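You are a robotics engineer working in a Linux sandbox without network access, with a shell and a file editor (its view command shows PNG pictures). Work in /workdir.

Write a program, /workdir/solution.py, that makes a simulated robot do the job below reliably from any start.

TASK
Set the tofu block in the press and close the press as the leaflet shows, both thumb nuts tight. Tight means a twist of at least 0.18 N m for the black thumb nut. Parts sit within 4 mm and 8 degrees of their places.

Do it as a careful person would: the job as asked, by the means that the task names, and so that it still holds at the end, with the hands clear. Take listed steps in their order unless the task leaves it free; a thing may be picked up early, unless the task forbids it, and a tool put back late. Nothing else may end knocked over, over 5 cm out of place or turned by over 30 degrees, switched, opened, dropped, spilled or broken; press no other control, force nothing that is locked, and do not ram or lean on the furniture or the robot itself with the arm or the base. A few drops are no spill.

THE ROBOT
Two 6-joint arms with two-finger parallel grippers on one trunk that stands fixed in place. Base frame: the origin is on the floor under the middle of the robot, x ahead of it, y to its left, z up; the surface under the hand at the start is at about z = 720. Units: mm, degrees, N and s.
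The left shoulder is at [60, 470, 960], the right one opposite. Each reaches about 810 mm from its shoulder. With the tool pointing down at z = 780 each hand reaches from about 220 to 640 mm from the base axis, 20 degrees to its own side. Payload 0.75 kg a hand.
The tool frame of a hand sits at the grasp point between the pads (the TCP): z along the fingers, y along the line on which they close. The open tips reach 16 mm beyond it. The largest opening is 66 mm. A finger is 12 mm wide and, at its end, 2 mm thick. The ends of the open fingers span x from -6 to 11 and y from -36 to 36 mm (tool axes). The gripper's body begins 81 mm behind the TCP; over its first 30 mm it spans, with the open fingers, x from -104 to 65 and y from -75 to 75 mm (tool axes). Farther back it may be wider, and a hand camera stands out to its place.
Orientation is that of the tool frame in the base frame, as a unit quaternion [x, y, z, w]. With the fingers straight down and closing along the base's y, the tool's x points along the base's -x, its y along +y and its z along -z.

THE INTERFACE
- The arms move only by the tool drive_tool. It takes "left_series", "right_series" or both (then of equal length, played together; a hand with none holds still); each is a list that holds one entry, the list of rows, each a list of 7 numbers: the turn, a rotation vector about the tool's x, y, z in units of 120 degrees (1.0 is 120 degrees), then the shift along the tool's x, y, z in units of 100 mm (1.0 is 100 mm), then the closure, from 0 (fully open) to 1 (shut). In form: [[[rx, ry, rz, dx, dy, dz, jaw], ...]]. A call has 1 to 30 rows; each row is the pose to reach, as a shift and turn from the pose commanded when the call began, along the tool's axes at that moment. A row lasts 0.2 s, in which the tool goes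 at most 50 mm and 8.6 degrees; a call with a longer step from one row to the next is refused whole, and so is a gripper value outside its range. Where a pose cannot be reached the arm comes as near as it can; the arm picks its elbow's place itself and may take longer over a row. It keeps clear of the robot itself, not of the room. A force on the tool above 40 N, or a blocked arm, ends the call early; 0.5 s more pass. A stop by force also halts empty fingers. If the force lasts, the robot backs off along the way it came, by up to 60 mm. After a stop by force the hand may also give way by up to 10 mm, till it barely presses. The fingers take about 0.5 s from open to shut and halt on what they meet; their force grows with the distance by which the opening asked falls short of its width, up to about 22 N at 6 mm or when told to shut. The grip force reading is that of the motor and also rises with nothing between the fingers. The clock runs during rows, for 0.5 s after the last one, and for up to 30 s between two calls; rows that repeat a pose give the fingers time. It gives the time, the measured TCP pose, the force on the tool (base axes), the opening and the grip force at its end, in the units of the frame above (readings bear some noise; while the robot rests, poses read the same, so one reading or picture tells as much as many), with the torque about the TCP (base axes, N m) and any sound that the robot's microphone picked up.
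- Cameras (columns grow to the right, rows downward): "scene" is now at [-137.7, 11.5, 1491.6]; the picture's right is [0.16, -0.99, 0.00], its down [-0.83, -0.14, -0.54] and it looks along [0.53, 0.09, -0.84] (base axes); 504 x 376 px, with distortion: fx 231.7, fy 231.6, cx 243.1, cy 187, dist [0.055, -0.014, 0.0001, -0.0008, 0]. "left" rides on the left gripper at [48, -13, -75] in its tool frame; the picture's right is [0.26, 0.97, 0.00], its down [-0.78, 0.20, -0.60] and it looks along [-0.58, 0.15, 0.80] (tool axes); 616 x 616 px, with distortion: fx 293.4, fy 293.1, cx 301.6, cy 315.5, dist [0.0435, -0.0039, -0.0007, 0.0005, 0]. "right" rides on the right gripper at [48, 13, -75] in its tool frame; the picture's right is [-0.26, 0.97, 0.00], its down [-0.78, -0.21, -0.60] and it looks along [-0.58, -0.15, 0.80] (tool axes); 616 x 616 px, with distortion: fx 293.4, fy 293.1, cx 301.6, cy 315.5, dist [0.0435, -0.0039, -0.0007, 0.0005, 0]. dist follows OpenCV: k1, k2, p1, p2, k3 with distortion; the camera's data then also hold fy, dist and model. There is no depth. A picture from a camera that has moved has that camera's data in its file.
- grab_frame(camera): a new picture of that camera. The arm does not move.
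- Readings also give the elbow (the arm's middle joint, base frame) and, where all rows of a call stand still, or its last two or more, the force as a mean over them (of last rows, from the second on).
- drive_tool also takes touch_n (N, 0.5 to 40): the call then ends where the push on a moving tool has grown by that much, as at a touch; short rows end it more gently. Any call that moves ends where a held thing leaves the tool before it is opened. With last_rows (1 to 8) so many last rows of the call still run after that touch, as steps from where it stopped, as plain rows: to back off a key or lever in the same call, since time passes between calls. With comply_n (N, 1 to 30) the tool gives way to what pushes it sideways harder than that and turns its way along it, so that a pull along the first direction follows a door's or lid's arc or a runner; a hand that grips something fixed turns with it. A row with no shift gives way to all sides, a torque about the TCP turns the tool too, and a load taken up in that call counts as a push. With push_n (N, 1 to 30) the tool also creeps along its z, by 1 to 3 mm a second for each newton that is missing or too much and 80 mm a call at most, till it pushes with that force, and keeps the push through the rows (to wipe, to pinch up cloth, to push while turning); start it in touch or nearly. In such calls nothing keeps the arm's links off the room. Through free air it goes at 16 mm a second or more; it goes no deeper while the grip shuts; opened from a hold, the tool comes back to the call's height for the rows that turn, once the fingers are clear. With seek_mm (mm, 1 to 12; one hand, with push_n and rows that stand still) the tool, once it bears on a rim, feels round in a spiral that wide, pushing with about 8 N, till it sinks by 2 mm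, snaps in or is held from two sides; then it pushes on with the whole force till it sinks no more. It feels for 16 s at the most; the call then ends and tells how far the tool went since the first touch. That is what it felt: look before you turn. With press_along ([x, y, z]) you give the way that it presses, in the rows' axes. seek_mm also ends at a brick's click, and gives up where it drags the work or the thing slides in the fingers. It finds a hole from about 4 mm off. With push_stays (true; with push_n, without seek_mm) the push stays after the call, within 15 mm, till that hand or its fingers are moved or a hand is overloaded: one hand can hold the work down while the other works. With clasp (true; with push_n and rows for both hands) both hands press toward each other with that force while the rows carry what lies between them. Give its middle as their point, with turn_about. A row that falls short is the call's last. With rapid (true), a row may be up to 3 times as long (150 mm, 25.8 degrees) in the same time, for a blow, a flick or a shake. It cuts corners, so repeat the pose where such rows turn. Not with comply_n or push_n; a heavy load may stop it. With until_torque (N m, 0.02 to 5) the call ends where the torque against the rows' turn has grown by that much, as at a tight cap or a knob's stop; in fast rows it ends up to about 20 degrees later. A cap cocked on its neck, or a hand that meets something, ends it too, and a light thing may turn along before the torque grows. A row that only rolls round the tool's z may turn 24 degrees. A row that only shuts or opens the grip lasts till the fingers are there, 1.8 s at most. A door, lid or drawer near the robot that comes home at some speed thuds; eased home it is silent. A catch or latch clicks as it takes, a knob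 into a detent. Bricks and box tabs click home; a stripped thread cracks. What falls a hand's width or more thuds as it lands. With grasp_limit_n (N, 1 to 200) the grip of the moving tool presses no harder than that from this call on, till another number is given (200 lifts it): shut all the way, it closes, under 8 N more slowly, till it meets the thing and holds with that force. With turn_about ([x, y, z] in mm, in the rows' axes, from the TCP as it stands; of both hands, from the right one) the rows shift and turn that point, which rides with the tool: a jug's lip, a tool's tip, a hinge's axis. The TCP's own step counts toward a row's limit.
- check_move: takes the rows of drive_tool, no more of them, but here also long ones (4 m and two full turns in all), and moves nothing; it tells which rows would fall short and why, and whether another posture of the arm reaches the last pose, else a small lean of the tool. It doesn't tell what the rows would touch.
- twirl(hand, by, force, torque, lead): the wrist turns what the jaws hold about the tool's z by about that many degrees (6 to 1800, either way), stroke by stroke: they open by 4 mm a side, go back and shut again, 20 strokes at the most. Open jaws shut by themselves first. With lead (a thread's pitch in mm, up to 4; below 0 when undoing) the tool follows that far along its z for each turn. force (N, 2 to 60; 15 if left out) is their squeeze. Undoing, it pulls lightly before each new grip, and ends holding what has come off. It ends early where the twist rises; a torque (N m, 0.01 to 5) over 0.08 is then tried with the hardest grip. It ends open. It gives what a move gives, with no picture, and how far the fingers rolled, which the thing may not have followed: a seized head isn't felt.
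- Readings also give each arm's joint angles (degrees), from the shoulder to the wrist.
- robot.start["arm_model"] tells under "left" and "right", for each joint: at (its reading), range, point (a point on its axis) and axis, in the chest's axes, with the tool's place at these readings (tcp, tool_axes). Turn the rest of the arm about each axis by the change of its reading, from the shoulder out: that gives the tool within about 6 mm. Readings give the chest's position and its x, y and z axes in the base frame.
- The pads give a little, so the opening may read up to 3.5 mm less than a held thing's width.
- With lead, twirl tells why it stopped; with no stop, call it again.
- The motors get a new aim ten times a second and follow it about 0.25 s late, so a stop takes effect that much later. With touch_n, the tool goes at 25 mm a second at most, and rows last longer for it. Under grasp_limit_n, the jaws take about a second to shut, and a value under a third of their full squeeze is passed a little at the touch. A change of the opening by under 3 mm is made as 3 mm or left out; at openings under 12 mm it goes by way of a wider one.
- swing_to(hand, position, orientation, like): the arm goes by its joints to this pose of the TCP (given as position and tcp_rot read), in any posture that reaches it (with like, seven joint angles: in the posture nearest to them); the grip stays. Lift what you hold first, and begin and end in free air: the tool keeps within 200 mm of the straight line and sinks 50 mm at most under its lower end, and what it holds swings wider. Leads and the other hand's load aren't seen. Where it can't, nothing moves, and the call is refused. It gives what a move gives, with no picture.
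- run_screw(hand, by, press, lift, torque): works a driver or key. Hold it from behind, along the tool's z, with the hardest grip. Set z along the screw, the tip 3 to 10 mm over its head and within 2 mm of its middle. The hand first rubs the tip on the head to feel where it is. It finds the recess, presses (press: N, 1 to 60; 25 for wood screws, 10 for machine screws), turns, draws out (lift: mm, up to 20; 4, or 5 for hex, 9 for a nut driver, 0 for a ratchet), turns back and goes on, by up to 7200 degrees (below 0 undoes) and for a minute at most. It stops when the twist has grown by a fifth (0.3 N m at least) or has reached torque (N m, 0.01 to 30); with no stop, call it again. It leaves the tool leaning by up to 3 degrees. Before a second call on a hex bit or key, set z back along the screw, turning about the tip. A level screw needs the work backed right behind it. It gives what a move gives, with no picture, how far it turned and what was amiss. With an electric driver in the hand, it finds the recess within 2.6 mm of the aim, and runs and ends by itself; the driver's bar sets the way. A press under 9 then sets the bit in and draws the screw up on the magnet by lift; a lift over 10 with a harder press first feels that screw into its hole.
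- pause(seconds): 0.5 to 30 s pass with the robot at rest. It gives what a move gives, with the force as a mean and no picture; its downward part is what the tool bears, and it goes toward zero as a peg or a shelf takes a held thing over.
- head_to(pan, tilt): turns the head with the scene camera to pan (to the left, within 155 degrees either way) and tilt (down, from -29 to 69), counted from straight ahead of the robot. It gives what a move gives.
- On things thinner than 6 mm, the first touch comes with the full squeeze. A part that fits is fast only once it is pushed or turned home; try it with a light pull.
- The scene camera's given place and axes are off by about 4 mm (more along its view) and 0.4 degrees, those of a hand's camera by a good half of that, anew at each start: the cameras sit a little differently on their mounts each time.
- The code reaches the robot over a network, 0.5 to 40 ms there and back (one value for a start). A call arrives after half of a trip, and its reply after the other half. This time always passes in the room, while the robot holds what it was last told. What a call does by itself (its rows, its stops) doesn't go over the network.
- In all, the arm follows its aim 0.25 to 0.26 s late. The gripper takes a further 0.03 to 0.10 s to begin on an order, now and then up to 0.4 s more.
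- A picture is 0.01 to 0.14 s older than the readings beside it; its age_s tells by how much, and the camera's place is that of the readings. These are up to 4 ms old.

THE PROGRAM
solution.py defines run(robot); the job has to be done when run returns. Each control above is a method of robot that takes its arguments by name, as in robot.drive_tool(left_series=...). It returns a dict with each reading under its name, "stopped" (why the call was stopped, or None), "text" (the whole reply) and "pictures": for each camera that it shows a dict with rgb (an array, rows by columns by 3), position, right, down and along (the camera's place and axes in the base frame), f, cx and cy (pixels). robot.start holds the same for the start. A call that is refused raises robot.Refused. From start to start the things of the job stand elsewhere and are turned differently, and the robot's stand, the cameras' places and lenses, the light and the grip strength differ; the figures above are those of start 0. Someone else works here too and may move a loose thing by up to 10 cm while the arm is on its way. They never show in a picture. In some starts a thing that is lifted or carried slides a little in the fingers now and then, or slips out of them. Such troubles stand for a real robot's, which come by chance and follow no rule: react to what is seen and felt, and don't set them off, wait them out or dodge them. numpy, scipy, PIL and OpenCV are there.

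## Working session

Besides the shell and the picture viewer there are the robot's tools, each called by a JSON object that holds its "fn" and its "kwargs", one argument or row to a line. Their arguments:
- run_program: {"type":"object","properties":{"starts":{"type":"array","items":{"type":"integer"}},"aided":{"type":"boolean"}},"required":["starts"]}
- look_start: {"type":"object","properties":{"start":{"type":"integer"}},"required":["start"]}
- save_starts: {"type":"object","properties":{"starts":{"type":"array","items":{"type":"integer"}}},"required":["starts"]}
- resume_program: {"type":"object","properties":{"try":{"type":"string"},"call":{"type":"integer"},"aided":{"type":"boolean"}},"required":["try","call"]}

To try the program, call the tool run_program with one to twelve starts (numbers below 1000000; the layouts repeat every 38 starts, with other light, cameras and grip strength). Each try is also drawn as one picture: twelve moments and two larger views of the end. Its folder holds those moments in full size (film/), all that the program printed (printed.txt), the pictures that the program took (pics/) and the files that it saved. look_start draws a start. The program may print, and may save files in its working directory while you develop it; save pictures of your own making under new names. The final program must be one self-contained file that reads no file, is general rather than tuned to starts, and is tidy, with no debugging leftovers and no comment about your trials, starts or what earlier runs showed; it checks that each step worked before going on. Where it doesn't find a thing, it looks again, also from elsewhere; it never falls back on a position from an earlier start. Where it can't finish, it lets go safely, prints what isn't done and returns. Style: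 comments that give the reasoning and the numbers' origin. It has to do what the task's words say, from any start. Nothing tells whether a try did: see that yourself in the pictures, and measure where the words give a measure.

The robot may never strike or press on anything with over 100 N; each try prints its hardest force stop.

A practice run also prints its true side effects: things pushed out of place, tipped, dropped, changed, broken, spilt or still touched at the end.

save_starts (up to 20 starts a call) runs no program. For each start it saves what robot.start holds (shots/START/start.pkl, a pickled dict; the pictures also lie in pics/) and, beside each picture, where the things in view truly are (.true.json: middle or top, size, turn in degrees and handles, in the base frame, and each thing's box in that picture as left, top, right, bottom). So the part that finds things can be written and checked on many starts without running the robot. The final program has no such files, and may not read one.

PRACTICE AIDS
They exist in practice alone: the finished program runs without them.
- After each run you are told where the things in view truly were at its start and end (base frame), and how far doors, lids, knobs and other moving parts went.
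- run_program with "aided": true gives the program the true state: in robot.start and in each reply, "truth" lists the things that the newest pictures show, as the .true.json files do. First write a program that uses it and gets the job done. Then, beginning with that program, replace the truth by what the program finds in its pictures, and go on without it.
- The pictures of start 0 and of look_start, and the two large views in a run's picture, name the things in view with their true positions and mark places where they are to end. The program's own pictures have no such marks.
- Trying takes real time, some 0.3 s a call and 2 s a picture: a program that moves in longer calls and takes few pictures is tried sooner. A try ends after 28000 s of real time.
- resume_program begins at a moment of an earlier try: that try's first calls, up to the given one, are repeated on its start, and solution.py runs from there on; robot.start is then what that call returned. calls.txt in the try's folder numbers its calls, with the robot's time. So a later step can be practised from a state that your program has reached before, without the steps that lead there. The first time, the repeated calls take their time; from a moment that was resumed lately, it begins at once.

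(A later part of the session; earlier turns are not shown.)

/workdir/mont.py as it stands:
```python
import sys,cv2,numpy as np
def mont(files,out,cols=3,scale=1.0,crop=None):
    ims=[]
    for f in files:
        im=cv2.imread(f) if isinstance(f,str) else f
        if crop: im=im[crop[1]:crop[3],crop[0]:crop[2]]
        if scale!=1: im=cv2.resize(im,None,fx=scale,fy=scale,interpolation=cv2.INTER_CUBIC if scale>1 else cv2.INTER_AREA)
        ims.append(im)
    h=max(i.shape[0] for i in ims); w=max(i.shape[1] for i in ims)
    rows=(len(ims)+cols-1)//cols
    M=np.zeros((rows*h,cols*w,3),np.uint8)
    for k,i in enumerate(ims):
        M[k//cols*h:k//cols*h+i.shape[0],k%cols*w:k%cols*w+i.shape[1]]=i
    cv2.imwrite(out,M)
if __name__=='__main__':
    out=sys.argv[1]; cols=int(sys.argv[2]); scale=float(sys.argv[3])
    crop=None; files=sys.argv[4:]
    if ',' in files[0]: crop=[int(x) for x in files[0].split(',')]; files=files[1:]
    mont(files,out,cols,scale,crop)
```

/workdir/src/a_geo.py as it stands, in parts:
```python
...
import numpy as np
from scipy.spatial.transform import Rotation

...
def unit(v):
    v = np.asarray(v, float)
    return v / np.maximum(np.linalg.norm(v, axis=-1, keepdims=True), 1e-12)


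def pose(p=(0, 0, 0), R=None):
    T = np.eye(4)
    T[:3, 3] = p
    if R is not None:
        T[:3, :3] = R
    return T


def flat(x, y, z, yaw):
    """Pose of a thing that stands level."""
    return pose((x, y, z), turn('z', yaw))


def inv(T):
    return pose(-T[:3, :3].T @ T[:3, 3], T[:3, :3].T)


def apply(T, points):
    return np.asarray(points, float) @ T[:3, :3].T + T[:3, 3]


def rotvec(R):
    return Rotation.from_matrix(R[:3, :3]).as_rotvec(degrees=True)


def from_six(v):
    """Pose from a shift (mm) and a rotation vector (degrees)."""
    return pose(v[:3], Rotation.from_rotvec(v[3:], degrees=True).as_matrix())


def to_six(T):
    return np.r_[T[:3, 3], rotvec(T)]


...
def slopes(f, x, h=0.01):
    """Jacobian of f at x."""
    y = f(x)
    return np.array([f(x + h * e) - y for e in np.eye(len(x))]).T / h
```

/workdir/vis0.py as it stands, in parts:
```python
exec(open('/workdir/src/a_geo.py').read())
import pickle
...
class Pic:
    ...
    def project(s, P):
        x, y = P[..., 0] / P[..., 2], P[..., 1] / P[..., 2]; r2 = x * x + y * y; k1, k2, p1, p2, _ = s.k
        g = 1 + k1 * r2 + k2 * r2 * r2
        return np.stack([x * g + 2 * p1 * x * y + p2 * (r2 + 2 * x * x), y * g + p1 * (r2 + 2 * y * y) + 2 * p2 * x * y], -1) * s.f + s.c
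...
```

View /workdir/v/a.png

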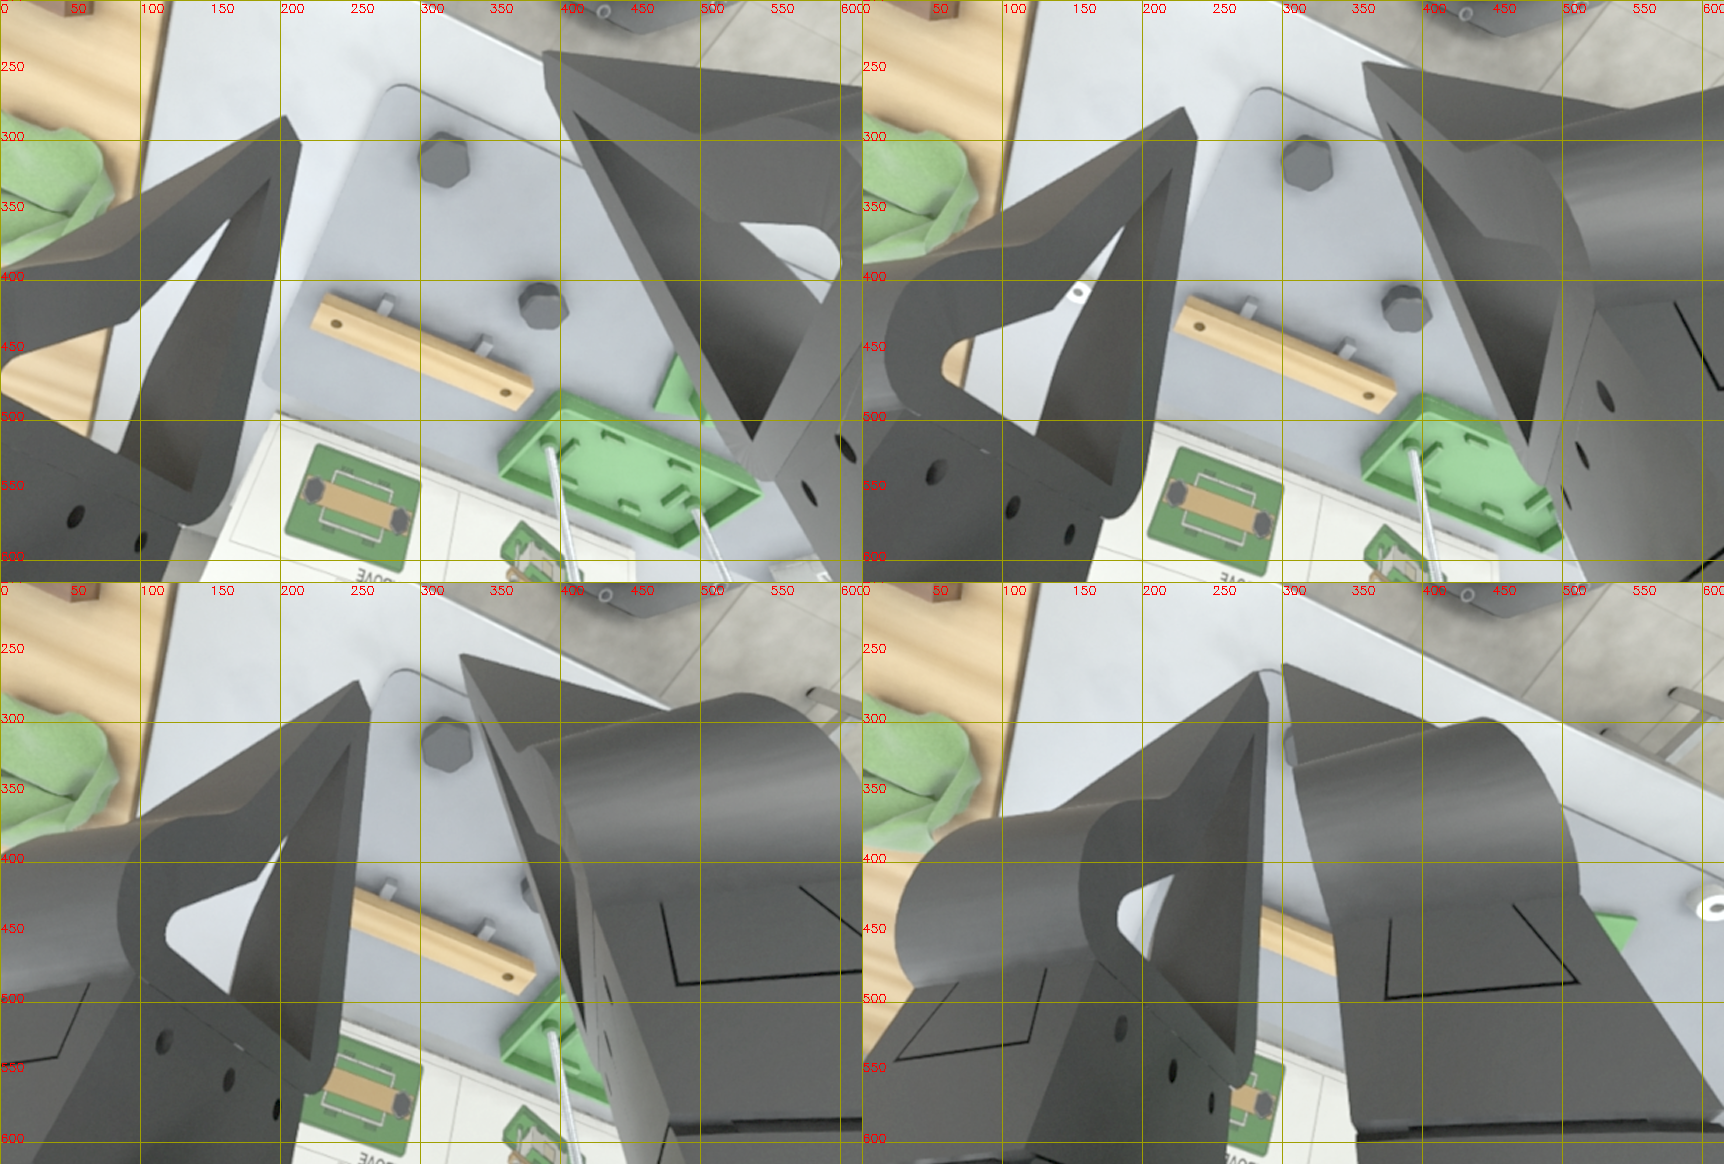

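```bash
cd /workdir && cat > ftri.py <<'E'
from vis0 import *
from scipy.optimize import least_squares
log=pickle.load(open('runs/010_start3/log.pkl','rb'))[0]
pic=Pic(log[37]['pic'])
X=pose((47.5,12.7,-75.2),Rotation.from_matrix([[-.2562,-.7758,-.5766],[.9666,-.2053,-.1532],[.0006,-.5966,.8025]]).as_matrix())
P=dict(A=[(286,116),(543,51),(1183,107),(1363,63),(358,681),(459,654),(1259,672),(1283,664)],
B=[(301,144),(545,88),(1197,137),(1366,97),(371,713),None,(1269,701),None],
C=[(225,505),(755,470),(1138,500),(1530,478),(330,1075),None,None,None],
D=[(183,525),(773,482),(1104,517),(1545,487),(305,1093),None,(1233,1085),None],
E=[None,None,(920,415),(1595,308),(138,975),(594,908),(1100,962),(1331,915)],
F=[None]*6+[(914,988),(1580,893)],
G=[(108,260),(700,135),(1030,243),(1468,153),(243,812),(520,752),(1168,797),(1298,768)],
H=[None,None,None,(1630,108),None,(670,709),(1055,810),(1440,727)],
K=[None,None,(900,300),(1560,185),(135,860),(570,815),(1090,835),None],
L=[None]*5+[(750,694),(930,830),(1490,718)],
M=[None]*5+[(670,1122),None,(1357,1128)],
hole_tip=[(270,180),(573,110),(1172,168),(1388,122),(350,742),None,(1253,735),None],
hole_back=[(190,490),(752,440),(1112,485),(1528,443),(310,1060),(585,1020),(1235,1050),None])
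op=[66.1,46,25.8,6.1]
for k,v in P.items():
    def res(p):
        o=[]
        for i,u in enumerate(v):
            if u is None: continue
            s=1 if i%2 else -1
            o+=list(pic.project(apply(inv(X),[p[0],s*(p[1]+op[i//2]/2),p[2]]))-[(u[0]%862 if u[0]<1724 else 862)/1.4-.15,200+u[1]%582/1.4-.15])
        return np.array(o)
    r=least_squares(res,[10,5,-20.]); print(k,r.x,np.std(r.fun).round(2))
E
python3 ftri.py
```

```text
A [ 8.46 -1.82  8.79] 3.41
B [ 1.47 -2.73  6.11] 3.79
C [-20.59   3.51 -55.66] 5.09
D [-13.17   3.46 -58.84] 7.91
E [ 18.61   4.88 -58.56] 9.38
F [ 20.7  21.4 -59.8] 0.33
G [ 18.34   2.89 -40.12] 7.3
H [ 18.59  18.94 -38.17] 6.36
K [ 25.66   4.01 -53.71] 9.98
L [ 29.05  18.03 -51.47] 10.1
M [ 13.62   5.18 -68.55] 0.52
hole_tip [ 3.74 -0.78 -8.66] 4.62
hole_back [-12.52   3.59 -55.31] 7.12
```

```bash
cd /workdir && cat >> ftri.py <<'E'
names=list(P)
def res(x):
    o=[]
    for n,k in enumerate(names):
        p=x[5+3*n:8+3*n]
        for i,u in enumerate(P[k]):
            if u is None: continue
            s=1 if i%2 else -1
            o+=list(pic.project(apply(inv(from_six([0,x[0],0,*x[1:4]])@X),[p[0],s*(p[1]+op[i//2]/2)+0*x[4],p[2]]))-[u[0]%862/1.4-.15,200+u[1]%582/1.4-.15])
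    return np.r_[o,x[1:4]/.3,x[4]]
r=least_squares(res,np.r_[np.zeros(5),np.tile([10,5,-30.],len(names))],loss='soft_l1'); print(r.x[:5],np.median(np.abs(r.fun)))
for n,k in enumerate(names): print(k,r.x[5+3*n:8+3*n])
print(r.fun[:16])
E
python3 ftri.py | tail -16
```

```text
hole_back [-12.52   3.59 -55.31] 7.12
[2.69 0.19 0.   0.05 0.  ] 0.7021355037857546
A [ 3.95  0.23 18.57]
B [-4.56 -0.42 16.94]
C [-33.78   9.21 -51.68]
D [-22.73   7.52 -56.43]
E [ 14.15   8.13 -56.07]
F [ 14.79  26.85 -56.39]
G [ 14.77   5.97 -35.76]
H [ 15.15  23.68 -33.69]
K [ 20.89   8.7  -48.64]
L [ 25.35  23.72 -46.7 ]
M [ 13.58   8.11 -68.5 ]
hole_tip [-2.27  1.99  0.57]
hole_back [-21.21   7.17 -52.74]
[-0.28 -0.59  0.43  1.07  0.33 -0.25 -0.07  0.05  0.28 -0.86  0.42  0.88 -1.14 -0.81 -0.24  0.53]
```

```bash
cd /workdir && python3 - <<'E'
s=open('/workdir/src/a_geo.py').read()
s=s.replace("from scipy.spatial.transform import Rotation","from scipy.spatial import ConvexHull\nfrom scipy.spatial.transform import Rotation")
s=s.replace("""    return Rotation.from_matrix(R[:3, :3]).as_rotvec(degrees=True)
""","""    return Rotation.from_matrix(R[:3, :3]).as_rotvec(degrees=True)
""")
s=s.replace("return pose(v[:3], Rotation.from_rotvec(v[3:], degrees=True).as_matrix())","return pose(v[:3], cv2.Rodrigues(np.radians(v[3:]))[0])")
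open('/workdir/src/a_geo.py','w').write(s)
E
cat > src/c_shapes.py <<'E'


# ---------------------------------------------------------------- what the things look like

# Each frame has its origin in the middle of the thing's underside, x along its length.
# The sizes were measured in pictures of the hand cameras.
POST_X, POST_TOP, FLOOR = 76.0, 107.0, 6.0

# Colour by which a thing differs from the grey around it (weights of red, green, blue).
GREEN, WOOD, CREAM = (-0.5, 1, -0.5), (0.7, 0, -0.7), (0.7, 0.4, -0.5)
LIGHT, DARK = (0.33, 0.33, 0.33), (-0.33, -0.33, -0.33)


def rectangle(half_x, half_y, x=0, y=0):
    return np.array([[1, 1], [-1, 1], [-1, -1], [1, -1]]) * [half_x, half_y] + np.array([x, y], float)


def circle(radius, x=0, y=0, n=24):
    a = np.arange(n) * 2 * np.pi / n
    return np.c_[x + radius * np.cos(a), y + radius * np.sin(a)]


def rounded(half_x, half_y, radius):
    arc = np.r_[circle(radius, n=16), [[radius, 0]]]
    return np.concatenate([corner + arc[4 * k:4 * k + 5]
                           for k, corner in enumerate(rectangle(half_x - radius, half_y - radius))])


def level(outline, z):
    return np.c_[outline, np.full(len(outline), float(z))]


class Shape:
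    """Sharp edges, round rods (whose outline depends on the view) and the convex solids that hide them."""

    def __init__(self, tone):
        self.tone = np.array(tone, float)
        self.lines, self.rods, self.solids = [], [], []
        self.planes, self.firsts = np.zeros((0, 4)), []

    def path(self, points):
        points = np.array(points, float)
        self.lines += zip(points[:-1], points[1:])

    def loop(self, outline, z):
        self.path(level(np.r_[outline, outline[:1]], z))

    def rod(self, a, b, radius):
        self.rods.append((np.array(a, float), np.array(b, float), radius))

    def hull(self, points):
        self.solids.append(np.array(points, float))
        self.firsts.append(len(self.planes))
        self.planes = np.r_[self.planes, np.unique(ConvexHull(points).equations.round(5), axis=0)]
        corners = np.concatenate(self.solids)
        self.low, self.high = corners.min(0), corners.max(0)

    def prism(self, outline, z0, z1):
        self.hull(np.r_[level(outline, z0), level(outline, z1)])

    def box(self, outline, z0, z1):
        self.loop(outline, z0)
        self.loop(outline, z1)
        self.lines += zip(level(outline, z0), level(outline, z1))
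        self.prism(outline, z0, z1)

    def edges(self, eye):
        """Start and end of each edge, with the rods' outlines as seen from the eye."""
        outlines = []
        for a, b, radius in self.rods:
            axis = unit(b - a)
            toward = eye - a - axis * ((eye - a) @ axis)
            near = min(radius / np.linalg.norm(toward), 1.0)
            aside = np.cross(axis, unit(toward)) * np.sqrt(1 - near * near)
            outlines += [np.array([a, b]) + radius * (near * unit(toward) + k * aside) for k in (1, -1)]
        return np.array(self.lines + outlines)

    def cast(self, T, rays):
        """How far rays from the origin go till they hit the shape at the pose T."""
        eye, rays = inv(T)[:3, 3], rays @ T[:3, :3]
        middle = (self.low + self.high) / 2 - eye
        near = middle @ middle - np.maximum(rays @ middle, 0) ** 2 < np.sum((self.high - self.low) ** 2) / 4
        distance = np.full(len(rays), np.inf)
        if near.any():
            rate = rays[near] @ self.planes[:, :3].T + 1e-12
            t = -(self.planes[:, :3] @ eye + self.planes[:, 3]) / rate
            enter = np.maximum.reduceat(np.where(rate < 0, t, 0), self.firsts, axis=1)
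            leave = np.minimum.reduceat(np.where(rate > 0, t, np.inf), self.firsts, axis=1)
            distance[near] = np.where(enter < leave, enter, np.inf).min(1)
        return distance


def board_shape():
    s = Shape(DARK)
    s.loop(rounded(340, 165, 24), 9)
    s.loop(rounded(340, 165, 24), 0)
    s.prism(rounded(340, 165, 24), 0, 9)
    for x in (225 - 43, 225 + 43):                          # the rests of the cross bar
        s.prism(rectangle(4, 30, x, 30), 9, 19)
    return s


def base_shape():
    s = Shape(GREEN)
    outline, rim = rounded(100, 58, 7), 18.5
    s.loop(outline, 0)
    s.loop(outline, rim)
    s.loop(rounded(96, 54, 3), rim)
    s.prism(outline, 0, FLOOR)
    for k in (1, -1):
        s.prism(outline[k * outline[:, 0] > 95.5], 0, rim)
        s.prism(outline[k * outline[:, 1] > 52], 0, rim)
        x = k * POST_X
        s.rod((x, 0, 14), (x, 0, POST_TOP - 1), 3.8)
        s.loop(circle(3, x, n=12), POST_TOP)
        s.hull(np.r_[level(circle(3.7, x, n=12), 0), level(circle(3.7, x, n=12), POST_TOP - 1),
                     level(circle(3, x, n=12), POST_TOP)])
        s.loop(circle(8, x), 14)
        s.prism(circle(8, x, n=12), 0, 14)
        for rib in (rectangle(2, 16, k * 57), rectangle(9, 2, k * 34, 37), rectangle(9, 2, k * 34, -37)):
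            s.box(rib, FLOOR, FLOOR + 6)
    return s


def basket_shape():
    s = Shape(LIGHT)
    wall, slot, sill, top = 3, 16, 14, 46
    s.loop(rectangle(53, 33), 0)
    s.lines += zip(level(rectangle(53, 33), 0), level(rectangle(53, 33), top))
    s.prism(rectangle(53, 33), 0, 3)
    for k in (1, -1):
        s.prism(rectangle(wall / 2, 33, k * (53 - wall / 2)), 0, top)
        s.prism(rectangle(53, wall / 2, 0, k * (33 - wall / 2)), 0, sill)
        for j in (1, -1):
            s.prism(rectangle((53 - slot) / 2, wall / 2, k * (53 + slot) / 2, j * (33 - wall / 2)), 0, top)
        for x, y in ((53, 33), (53 - wall, 33 - wall)):
            half = [(0, y, sill), (k * slot, y, sill), (k * slot, y, top), (k * x, y, top)]
            s.path(half + [(a, -b, c) for a, b, c in half[::-1]])
    return s


def tofu_shape():
    s = Shape(CREAM)
    r = 2.5
    corners = rectangle(48 - r, 28 - r)
    for a, b in zip(corners, np.roll(corners, -1, 0)):
        s.rod((*a, r), (*b, r), r)
        s.rod((*a, 36 - r), (*b, 36 - r), r)
        s.rod((*a, r), (*a, 36 - r), r)
    s.prism(rectangle(48 - 0.3 * r, 28 - 0.3 * r), 0.3 * r, 36 - 0.3 * r)
    return s


def plate_shape():
    s = Shape(GREEN)
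    s.box(rectangle(49, 29), 0, 6)
    s.box(rectangle(30, 8), 6, 28)
    return s


def bar_shape():
    s = Shape(WOOD)
    s.box(rectangle(94, 15), 0, 12)
    for k in (1, -1):
        s.loop(circle(5, k * POST_X), 12)
    return s


def collar_shape():
    s = Shape(LIGHT)
    s.loop(circle(12.03, n=32), 0)
    s.loop(circle(12.03, n=32), 10)
    s.loop(circle(4.6), 10)
    s.rod((0, 0, 0), (0, 0, 10), 12)
    s.prism(circle(12, n=32), 0, 10)
    return s


def nut_shape():
    """A knob with six lobes on a round boss; its x points at a dale between two lobes."""
    s = Shape(DARK)
    ring = circle(1, n=48)
    radius = 17 - np.cos(np.arange(48) * np.pi / 4)[:, None]
    s.loop(ring * radius, 8)
    s.loop(ring * radius, 21)
    s.loop(ring * (radius - 2), 23)
    s.loop(circle(11), 0)
    s.rod((0, 0, 0), (0, 0, 8), 11)
    for x, y in circle(13, n=12)[1::2]:
        s.rod((x, y, 8), (x, y, 21), 5)
        s.prism(circle(4.9, x, y, 12), 8, 21)
    s.hull(np.r_[level(circle(15.9), 8), level(circle(15.9), 21), level(circle(13.9), 23)])
    s.prism(circle(10.9), 0, 8)
    return s


FING = dict(A=(5.0, 1.0, 16), B=(-5.0, 0, 16), C=(-33, 8.5, -52), H=(15.2, 23.7, -35))


def finger_shape(side):
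    """The finger on the tool's +y (side 1) or -y side, in the tool's axes, with the jaws shut."""
    s = Shape(DARK)
    mirror = np.array([1, side, 1])
    tip, heel, back, ridge = (np.array(FING[k], float) for k in 'ABCH')
    s.path(np.array([ridge, tip]) * mirror)
    s.path(np.array([heel, heel + 0.9 * (back - heel)]) * mirror)
    s.path(np.array([(tip[0], heel[1], tip[2]), heel]) * mirror)
    s.hull(np.array([tip, heel, (tip[0], heel[1], tip[2]), back, ridge, (ridge[0], 6, ridge[2]),
                     (-33, 26, -55), (-24, 7, -59), (14, 7, -57), (14, 27, -57)]) * mirror)
    s.hull(np.array([(x, y, z) for x, z in ((15, -34), (24, -42), (27, -49), (24, -56), (15, -60), (15, -81), (-24, -81), (-24, -57))
                     for y in (6, 28)]) * mirror)
    return s
E
cat > src/d_see.py <<'E'


# ---------------------------------------------------------------- fitting a shape to a picture

class Picture:
    """A picture, with the poses (in the camera's frame) of all that may hide something in it."""

    def __init__(self, data):
        self.image = cv2.GaussianBlur(data['rgb'].astype(np.float32), (0, 0), 0.6)
        self.image *= 125 / np.percentile(self.image[::4, ::4], 60)
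        self.focal, self.centre = np.array([data['f'], data['fy']]), np.array([data['cx'], data['cy']])
        self.dist = data['dist']
        self.size = np.array(self.image.shape[1::-1])
        self.blocks = []

    def project(self, points):
        depth = np.maximum(points[..., 2], 1.0)
        x, y = np.clip(points[..., 0] / depth, -2, 2), np.clip(points[..., 1] / depth, -2, 2)
        k1, k2, p1, p2 = self.dist[:4]
        r2 = x * x + y * y
        gain = 1 + k1 * r2 + k2 * r2 * r2
        return self.centre + self.focal * np.stack([x * gain + 2 * p1 * x * y + p2 * (r2 + 2 * x * x),
                                                    y * gain + p1 * (r2 + 2 * y * y) + 2 * p2 * x * y], -1)

    def inside(self, pixels, margin=4):
        return np.all((pixels > margin) & (pixels < self.size - 1 - margin), axis=-1)

    def hidden(self, rays):
        """How far the rays go till something else is in their way."""
        return np.min([np.full(len(rays), np.inf)] + [shape.cast(T, rays) for shape, T in self.blocks], axis=0)

    def samples(self, shape, T, gap=4):
        """Points on the edges that can be seen, about gap pixels apart: in the shape's frame, as
        pixels, with the edge's normal in the picture, and with the side (1, -1) on which the thing
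        lies where the edge is part of its outline (else 0)."""
        edges = shape.edges(inv(T)[:3, 3])
        ends = apply(T, edges)
        length = np.linalg.norm(edges[:, 1] - edges[:, 0], axis=1) * self.focal[0] / np.maximum(ends[:, :, 2].mean(1), 60)
        total = np.cumsum(length)
        along = np.arange(gap / 2, total[-1], gap)
        which = np.searchsorted(total, along)
        way = edges[which, 1] - edges[which, 0]
        own = edges[which, 1] - way * ((total[which] - along) / length[which])[:, None]
        points = apply(T, own)
        keep = (points[:, 2] > 15) & self.inside(self.project(points))
        own, points, which, way = own[keep], points[keep], which[keep], unit(way[keep]) @ T[:3, :3].T
        pixels = self.project(points)
        normals = unit(self.project(points + 0.1 * way) - pixels)[:, ::-1] * [-1, 1]
        aside = unit(np.cross(points, way))
        aside *= np.sign(np.sum((self.project(points + 0.1 * aside) - pixels) * normals, axis=1))[:, None]

        # A ray just to each side of the edge tells what lies there.
        distance = np.linalg.norm(points, axis=1)
        step = aside * np.maximum(0.35, distance / 400)[:, None]
        rays = unit(np.r_[points + step, points - step])
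        wide = unit(np.r_[points + 4 * step, points - 4 * step])
        mine, others = shape.cast(T, rays).reshape(2, -1), self.hidden(wide).reshape(2, -1)
        beyond = mine.max(0) - distance
        keep = (others.min(0) > distance - 4) & (beyond > np.where(which < len(shape.lines), -0.8, 4))
        side = np.isfinite(mine[0]).astype(int) - np.isfinite(mine[1])
        return own[keep], pixels[keep], normals[keep], side[keep]

    def snap(self, shape, pixels, normals, side, reach):
        """Offset along each normal to the likeliest edge in the picture, and whether there is one."""
        steps = np.arange(-reach - 1, reach + 1.01, 0.5)
        profile = 0
        for k in (-1, 0, 1):
            grid = (pixels + k * normals[:, ::-1] * [1, -1])[:, None] + steps[:, None] * normals[:, None]
            profile = profile + cv2.remap(self.image, grid.astype(np.float32), None, cv2.INTER_LINEAR,
                                          borderMode=cv2.BORDER_REPLICATE) / 3
        change = profile[:, 2:] - profile[:, :-2]
        strength = np.linalg.norm(change, axis=2)
        a, b, c = strength[:, :-2], strength[:, 1:-1], strength[:, 2:]
        right_way = (side[:, None] == 0) | ((change[:, 1:-1] @ shape.tone) * side[:, None] > 1.5)
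        offset = steps[2:-2] + 0.25 * (a - c) / np.minimum(a - 2 * b + c, -1e-6)
        score = np.where((b >= a) & (b > c) & (b > 4.5) & right_way,
                         np.sqrt(b) * np.exp(-(np.clip(offset, -99, 99) / reach) ** 2), 0)
        best = np.arange(len(score)), score.argmax(1)
        return offset[best], score[best] > 0

    def fit(self, shape, expected, spread, start=None, reaches=(6, 4, 3, 2)):
        """Pose of a shape whose edges best match the picture, given where it is expected and the
        covariance of that. Also returns the information that the picture holds on the pose, and the
        share of the edges that matched. None if too little of it is in view."""
        T, stiffness = expected if start is None else start, np.linalg.inv(spread)
        for reach in reaches:
            own, pixels, normals, side = self.samples(shape, T, 3 if reach < 4 else 5)
            if np.count_nonzero(side) < 10:
                return None
            offset, found = self.snap(shape, pixels, normals, side, reach)
            if reach > 4:
                found &= side != 0
            goal = pixels + normals * (offset * found)[:, None]
            for _ in range(4):
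                points = apply(T, own)
                miss = np.sum((self.project(points) - goal) * normals, axis=1)
                rate = normals * self.focal / points[:, 2:]
                rate = np.c_[rate, -np.sum(rate * points[:, :2], axis=1) / points[:, 2]] @ T[:3, :3]
                rate = np.c_[rate, np.radians(np.cross(own, rate))]
                # Neighbours err alike, so many points count less than their number; the shapes
                # are true to about 0.2 mm, which matters close by.
                weight = found / (1 + (miss / (0.25 * reach)) ** 2) / (0.5 + (0.2 * self.focal[0] / points[:, 2]) ** 2)
                weight *= 150 / (150 + found.sum())
                information = rate.T @ (rate * weight[:, None])
                T = T @ from_six(-np.linalg.solve(information + stiffness, rate.T @ (weight * miss)
                                                  + stiffness @ to_six(inv(expected) @ T)))
        good = found & (np.abs(miss) < 0.7 + 0.2 * self.focal[0] / points[:, 2])
        return T, information, 0.75 * good[side != 0].mean() + 0.25 * good.mean()
E
cat > dev.py <<'E'
import pickle,glob,time,sys
for f in sorted(glob.glob('/workdir/src/*.py')):
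    exec(compile(open(f).read(),f,'exec'))
np.set_printoptions(precision=2, suppress=True, linewidth=200)
from mont import mont
NAMES = {'tofu press base': 'base', 'press basket': 'basket', 'tofu block': 'tofu', 'pressing plate': 'plate', 'cross bar': 'bar', 'white collar': 'collar', 'black thumb nut': 'nut','grey prep board':'board'}
def truth_poses(truth):
    return [(NAMES[t['name']], flat(*t['centre'][:2], t['foot_top_z'][0], t['yaw'])) for t in truth if t['name'] in NAMES]
def draw(pic, items, scale=1, gap=3):
    im = cv2.resize(np.clip(pic.image[:, :, ::-1],0,255).astype(np.uint8), None, fx=scale, fy=scale, interpolation=cv2.INTER_CUBIC)
    for k, (sh, T) in enumerate(items):
        pic.blocks=items[:k]+items[k+1:]
        own, uv, nr, pol = pic.samples(sh, T, gap)
        for p, q in zip((uv + .5) * scale - .5, pol): cv2.circle(im, tuple(np.round(p * 16).astype(int)), 12, (0, 0, 255) if q else (255, 0, 0), -1, cv2.LINE_AA, 4)
    return im
E
cat > fcal.py <<'E'
from dev import *
from scipy.optimize import least_squares
RM=Rotation.from_matrix([[.256,-.7759,-.5765],[.9667,.2052,.153],[-.0005,-.5965,.8026]]).as_matrix()
MOUNT={'left':pose((47.55,-12.65,-75.15),RM),'right':pose((47.55,12.65,-75.15),np.diag([1,-1,1])@RM@np.diag([-1,1,1]))}
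def pair(op):
    s=Shape(DARK)
    for k in (1,-1):
        f=finger_shape(k); d=np.array([0,k*op/2,0])
        s.lines+=[(a+d,b+d) for a,b in f.lines]
        for h in f.solids: s.hull(h+d)
    return s
cams=[]
for n in (0,3,11,13,30,36):
    log=pickle.load(open(f'runs/010_start{n}/log.pkl','rb'))[0]
    for side in ('left','right'):
        cams.append((side,[(Picture(l['pic']),l['opening']) for l in log if l['side']==side and l['tag']=='jaw']))
for n in range(38):
    st=pickle.load(open(f'shots/{n}/start.pkl','rb'))
    for side in ('left','right'): cams.append((side,[(Picture(st['pictures'][side]),66)]))
S=np.diag([2.5]*3+[.2]*3)**2
def cal(side,pic):
    X=inv(MOUNT[side]); sh=pair(66); best=None
    return pic.fit(sh,X,S,None,(16,12,8,5,4,3,2))
Ts=[]
for side,P in cams:
    T,H,q=cal(side,P[0][0]); Ts.append((T,q))
print(np.array([q for T,q in Ts]))
D=np.array([to_six(inv(T)@inv(MOUNT[s])) for (T,q),(s,P) in zip(Ts,cams)]); print(D.mean(0),D.std(0))
ims=[draw(cams[3][1][j][0],[(pair(cams[3][1][j][1]),Ts[3][0])]) for j in (0,2,4,6)]
for im,j in zip(ims,(0,2,4,6)):
    pic=cams[3][1][j][0]; u,v=np.meshgrid(np.arange(616.),np.arange(616.))
    r=cv2.undistortPoints(np.c_[u.ravel(),v.ravel()][:,None],np.array([[pic.focal[0],0,pic.centre[0]],[0,pic.focal[1],pic.centre[1]],[0,0,1]]),pic.dist)[:,0]
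    m=np.isfinite(pair(cams[3][1][j][1]).cast(Ts[3][0],unit(np.c_[r,np.ones(len(r))]))).reshape(616,616)
    im[m,1]=np.minimum(255,im[m,1].astype(int)+50)
mont(ims,'v/a.png',2,1.2)
E
python3 fcal.py
```

```text
[0.99 0.96 0.91 0.92 0.95 0.99 0.99 1.   0.97 0.99 0.53 0.93 0.99 0.95 0.95 1.   0.37 1.   0.97 0.91 0.99 0.99 0.99 0.99 0.98 0.99 0.99 0.95 1.   1.   1.   0.99 0.98 0.99 0.98 0.95 1.   0.98 0.99
 0.99 0.99 1.   0.98 0.99 0.99 0.99 1.   0.98 1.   0.99 0.98 0.7  0.72 1.   0.98 0.98 0.98 1.   0.96 0.97 0.98 0.97 0.51 0.99 0.92 0.99 0.96 1.   1.   0.99 0.98 0.98 0.98 1.   0.98 0.99 0.99 0.97
 0.94 0.98 1.   0.99 0.98 0.99 0.36 0.99 0.54 0.99]
[-3.24  0.16  0.17 -0.01  0.    0.02] [1.95 1.41 2.98 0.23 0.05 0.29]
```

View /workdir/v/a.png

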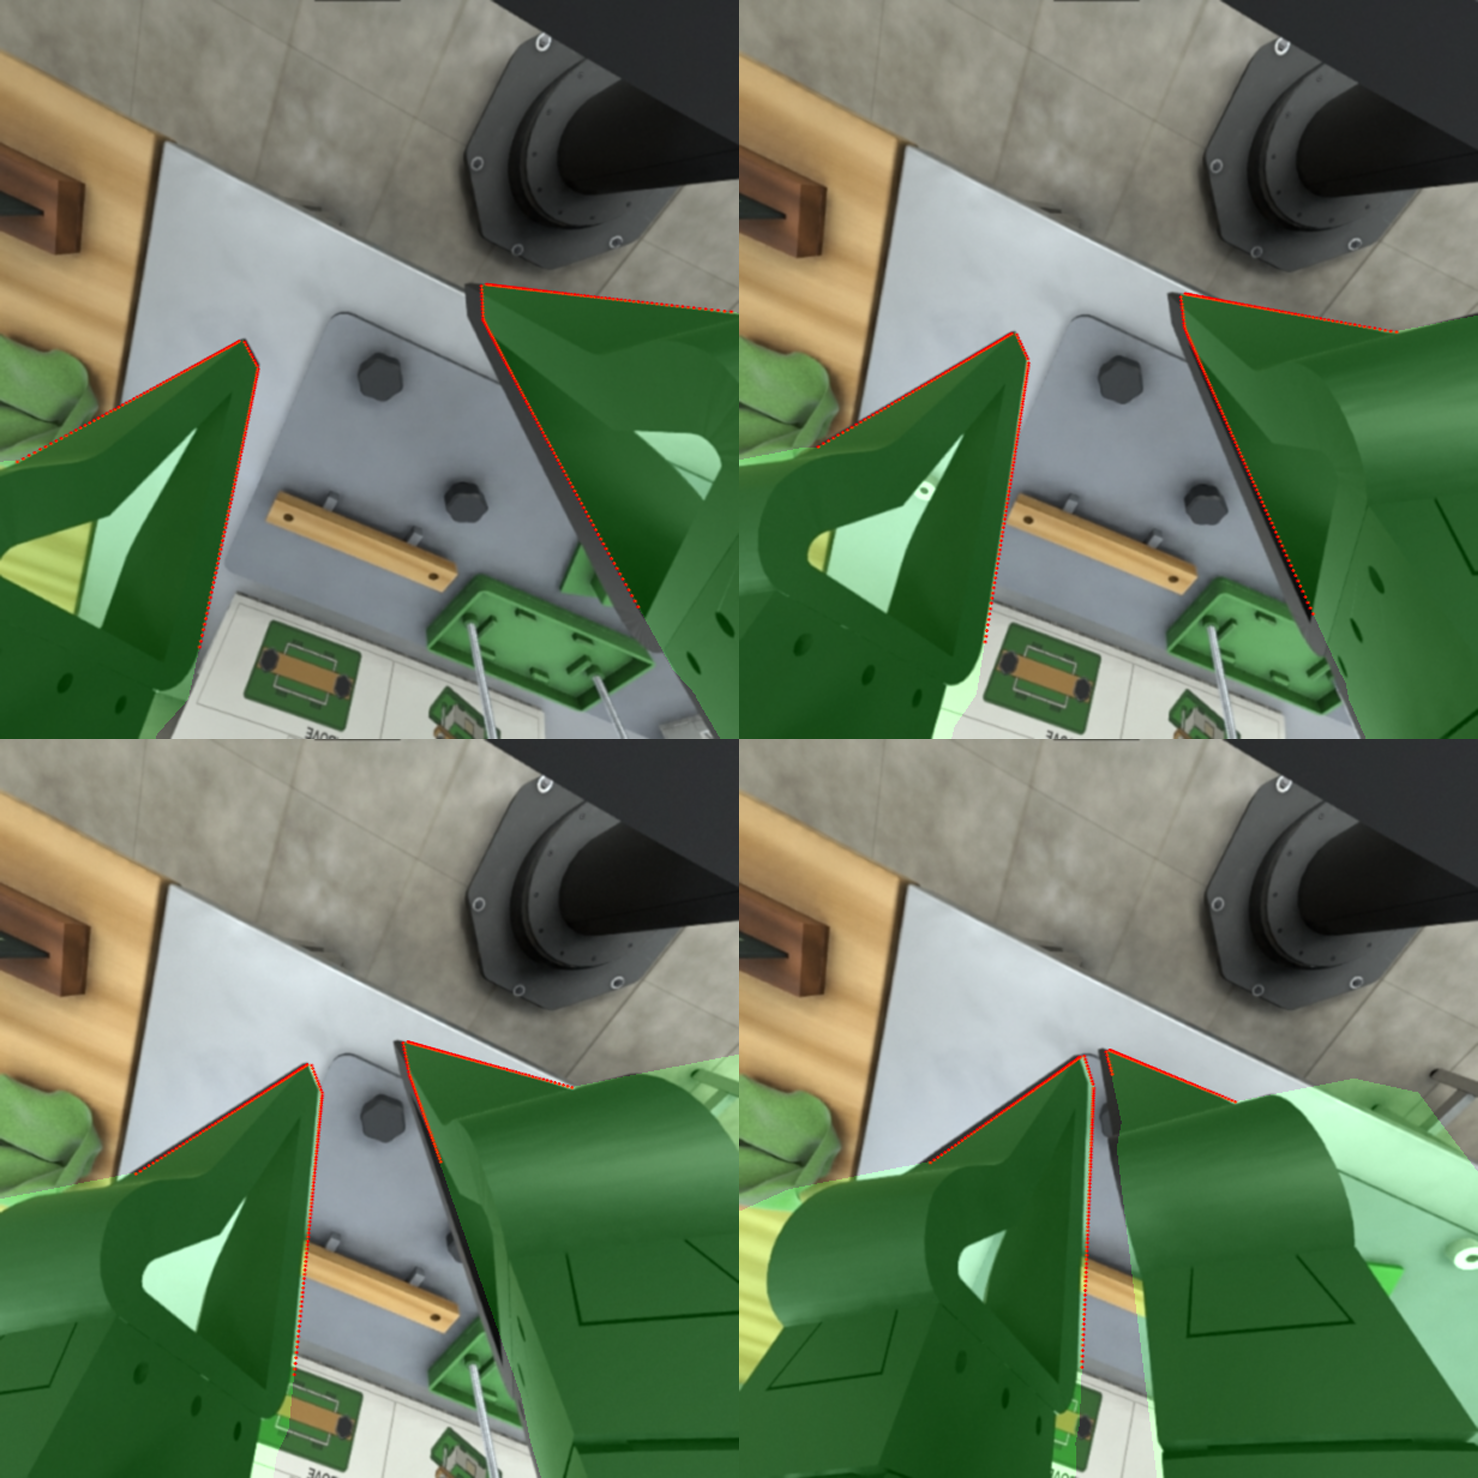

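```bash
cd /workdir && python3 - <<'E'
s=open('fcal.py').read()
s=s[:s.index("S=np.diag")]
s+='''
FING.update(A=(8,1,16),B=(-2,0,16),C=(-30,8.5,-52),H=(18.2,23.7,-35))
def coarse(pic,sh,X):
    own,uv,nr,side=pic.samples(sh,X,6); own,nr=own[side!=0],(nr*side[:,None])[side!=0]
    g=np.log(cv2.GaussianBlur(pic.image.mean(2),(0,0),1.2)+10)
    G=np.mgrid[-6:6.1:.75,-6:6.1:.75,-8:8.1:1].reshape(3,-1).T
    uv=pic.project(apply(X,own+G[:,None]))
    look=lambda u: cv2.remap(g,u.astype(np.float32),None,cv2.INTER_LINEAR,borderMode=cv2.BORDER_REPLICATE)
    sc=np.tanh((look(uv-3*nr)-look(uv+3*nr))/.7).mean(1)
    return X@pose(G[sc.argmax()])
S=np.diag([2.5]*3+[.2]*3)**2
Ts=[]
for side,P in cams:
    X=inv(MOUNT[side]); sh=pair(66)
    Ts.append(P[0][0].fit(sh,X,S,coarse(P[0][0],sh,X),(5,4,3))[0])
for it in range(3):
    obs=[]
    for c,((side,P),T) in enumerate(zip(cams,Ts)):
        for pic,op in P:
            if op<10 or (it==0 and op<40): continue
            sh=pair(op); own,uv,nr,sd=pic.samples(sh,T,8); off,ok=pic.snap(sh,uv,nr,sd,(6,4,3)[it]); ok&=sd!=0
            L=np.array(sh.lines); d=L[:,1]-L[:,0]
            f=((own[:,None]-L[:,0])*d).sum(2)/(d*d).sum(1); e=np.linalg.norm(L[:,0]+f[...,None]*d-own[:,None],axis=2); w=e.argmin(1)
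            obs.append((c,pic,op,w[ok],f[np.arange(len(w)),w][ok],(uv+nr*off[:,None])[ok],nr[ok]))
    def lines(v,op):
        A,B,C,H=v.reshape(4,3); o=[]
        for k in (1,-1):
            o+=[(np.array(l)+[0,op/2,0])*[1,k,1] for l in ((H,A),(B,B+.9*(C-B)),((A[0],B[1],A[2]),B))]
        return np.array(o)
    v0=np.array([FING[k] for k in 'ABCH'],float).ravel()
    def one(o,v,m):
        c,pic,op,w,f,g,nr=o; L=lines(v,op)[w]
        return ((pic.project(apply(inv(from_six(m)@MOUNT[cams[c][0]]),L[:,0]+f[:,None]*(L[:,1]-L[:,0])))-g)*nr).sum(1)
    M=np.array([to_six(inv(T)@inv(MOUNT[s])) for T,(s,P) in zip(Ts,cams)]); v=v0.copy()
    for k in range(4):
        n=12+6*len(cams); Hh=np.zeros((n,n)); g=np.zeros(n); rs=[]
        for o in obs:
            c=o[0]; x=np.r_[v,M[c]]; fn=lambda x: one(o,x[:12],x[12:]); r=fn(x); J=slopes(fn,x); w=1/(1+(r/.7)**2); ix=np.r_[:12,12+6*c:18+6*c]
            Hh[np.ix_(ix,ix)]+=J.T@(J*w[:,None]); g[ix]+=J.T@(w*r); rs+=list(r)
        pr=np.r_[[.01]*8,100,.01,.01,100,np.tile([.3,.3,.3,25,25,25],len(cams))]
        Hh+=np.diag(pr); g+=pr*np.r_[v-v0,M.ravel()]
        d=-np.linalg.solve(Hh,g); v+=d[:12]; M+=d[12:].reshape(-1,6)
    FING.update(zip('ABCH',v.reshape(4,3))); Ts=[inv(from_six(m)@MOUNT[s]) for m,(s,P) in zip(M,cams)]
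    print(v.reshape(4,3).tolist(),np.median(np.abs(rs)),M.mean(0),M.std(0))
print(np.round(v.reshape(4,3),2)); print(M[:12])
pickle.dump((dict(FING),Ts),open('fing.pkl','wb'))
'''
open('fcal.py','w').write(s)
E
time python3 fcal.py | cut -c1-600
```

```text
[[8.144862201458604, 2.797521976619079, 15.074848582520062], [-1.3633745674441227, -0.24007312931986707, 15.149102034637648], [-25.356643331003824, 6.310257377340981, -51.99901321030285], [18.404875034318078, 23.73550293207299, -35.002569377332556]] 0.09693971361246315 [-0.    0.25  0.01 -0.01 -0.    0.01] [2.09 1.38 2.65 0.1  0.08 0.17]
[[8.065561073701879, 2.3781688680341535, 15.729868114670484], [-1.697182456040813, -0.020336445135718608, 15.747235453891808], [-26.22075032766443, 6.761096788196204, -52.00285952581544], [18.276513024043094, 24.175796727432854, -35.000250681379924]] 0.10553768169005391 [ 0.    0.25  0.01 -0.01  0.    0.01] [2.1  1.4  2.67 0.11 0.09 0.19]
[[8.067204113503479, 2.362344657672868, 15.734280901989095], [-1.700546443678399, -0.01788891432655309, 15.752762749030827], [-26.21573579088713, 6.7591273539673775, -52.00281682444259], [18.278692220403148, 24.163280136928122, -35.00031571796906]] 0.10050132039467993 [-0.    0.25  0.   -0.01 -0.    0.02] [2.1  1.4  2.67 0.11 0.08 0.19]
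[[  8.07   2.36  15.73]
 [ -1.7   -0.02  15.75]
 [-26.22   6.76 -52.  ]
 [ 18.28  24.16 -35.  ]]
[[-2.1   1.53  5.06  0.07  0.2  -0.18]
 [-3.33  0.22  5.35  0.25  0.04  0.37]
 [-0.22 -0.98  2.66 -0.13  0.2   0.22]
 [ 4.02  2.93 -2.89  0.17  0.1   0.14]
 [ 0.05 -1.89 -0.43 -0.13  0.04 -0.23]
 [-0.11 -0.04  5.63  0.09 -0.04  0.42]
 [-1.13  2.4   0.27 -0.02  0.01 -0.33]
 [-1.39  0.13  3.49 -0.07  0.02  0.19]
 [-0.36 -1.81  1.88  0.03  0.08 -0.03]
 [-0.65  0.39 -1.42  0.14  0.04  0.09]
 [-3.64  1.02  3.43 -0.11  0.1  -0.04]
 [ 0.86  1.8   0.5   0.19  0.03  0.06]]
real	0m18.393s
user	0m16.037s
sys	0m1.966s
```

```bash
cd /workdir && python3 - <<'E'
s=open('src/c_shapes.py').read()
s=s[:s.index("FING = dict")]+'''def fingers_shape(opening):
    """Both fingers in the tool's frame: a thin wedge each, with a knuckle behind it."""
    s = Shape(DARK)
    tip, toe, heel = (8.07, 2.36, 15.75), (8.07, 0, 15.75), (-1.7, 0, 15.75)
    ridge, back = (18.28, 24.16, -35), (-23.76, 6.08, -45.2)
    wedge = [tip, toe, heel, ridge, (18.3, 5.5, -35), (-29, 7.4, -59), (-29, 27, -59), (18, 7.4, -59), (18, 27, -59)]
    knuckle = [(x, y, z) for y in (7, 27.5) for x, z in
               ((18.5, -37), (24, -44), (26.5, -50), (26, -55), (19, -61), (18, -81), (-22, -81), (-22, -59))]
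    for side in (1, -1):
        def placed(points):
            return (np.array(points, float) + [0, opening / 2, 0]) * [1, side, 1]

        s.path(placed([ridge, tip]))
        s.path(placed([toe, heel, back]))
        s.hull(placed(wedge))
        s.hull(placed(knuckle))
    return s
'''
open('src/c_shapes.py','w').write(s)
E
cat > t8.py <<'E'
from dev import *
_,Ts=pickle.load(open('fing.pkl','rb'))
ims=[]
for n,c,side in ((3,3,'right'),(11,4,'left')):
    log=[l for l in pickle.load(open(f'runs/010_start{n}/log.pkl','rb'))[0] if l['side']==side and l['tag']=='jaw']
    for j in (0,3,6):
        pic=Picture(log[j]['pic']); sh=fingers_shape(log[j]['opening']); im=draw(pic,[(sh,Ts[c])])
        u,v=np.meshgrid(np.arange(616.),np.arange(616.))
        r=cv2.undistortPoints(np.c_[u.ravel(),v.ravel()][:,None],np.array([[pic.focal[0],0,pic.centre[0]],[0,pic.focal[1],pic.centre[1]],[0,0,1]]),pic.dist)[:,0]
        m=np.isfinite(sh.cast(Ts[c],unit(np.c_[r,np.ones(len(r))]))).reshape(616,616)
        im[m,1]=np.minimum(255,im[m,1].astype(int)+50); ims.append(im)
mont(ims,'v/a.png',3,.7)
E
python3 t8.py
```

```text
(no output)
```

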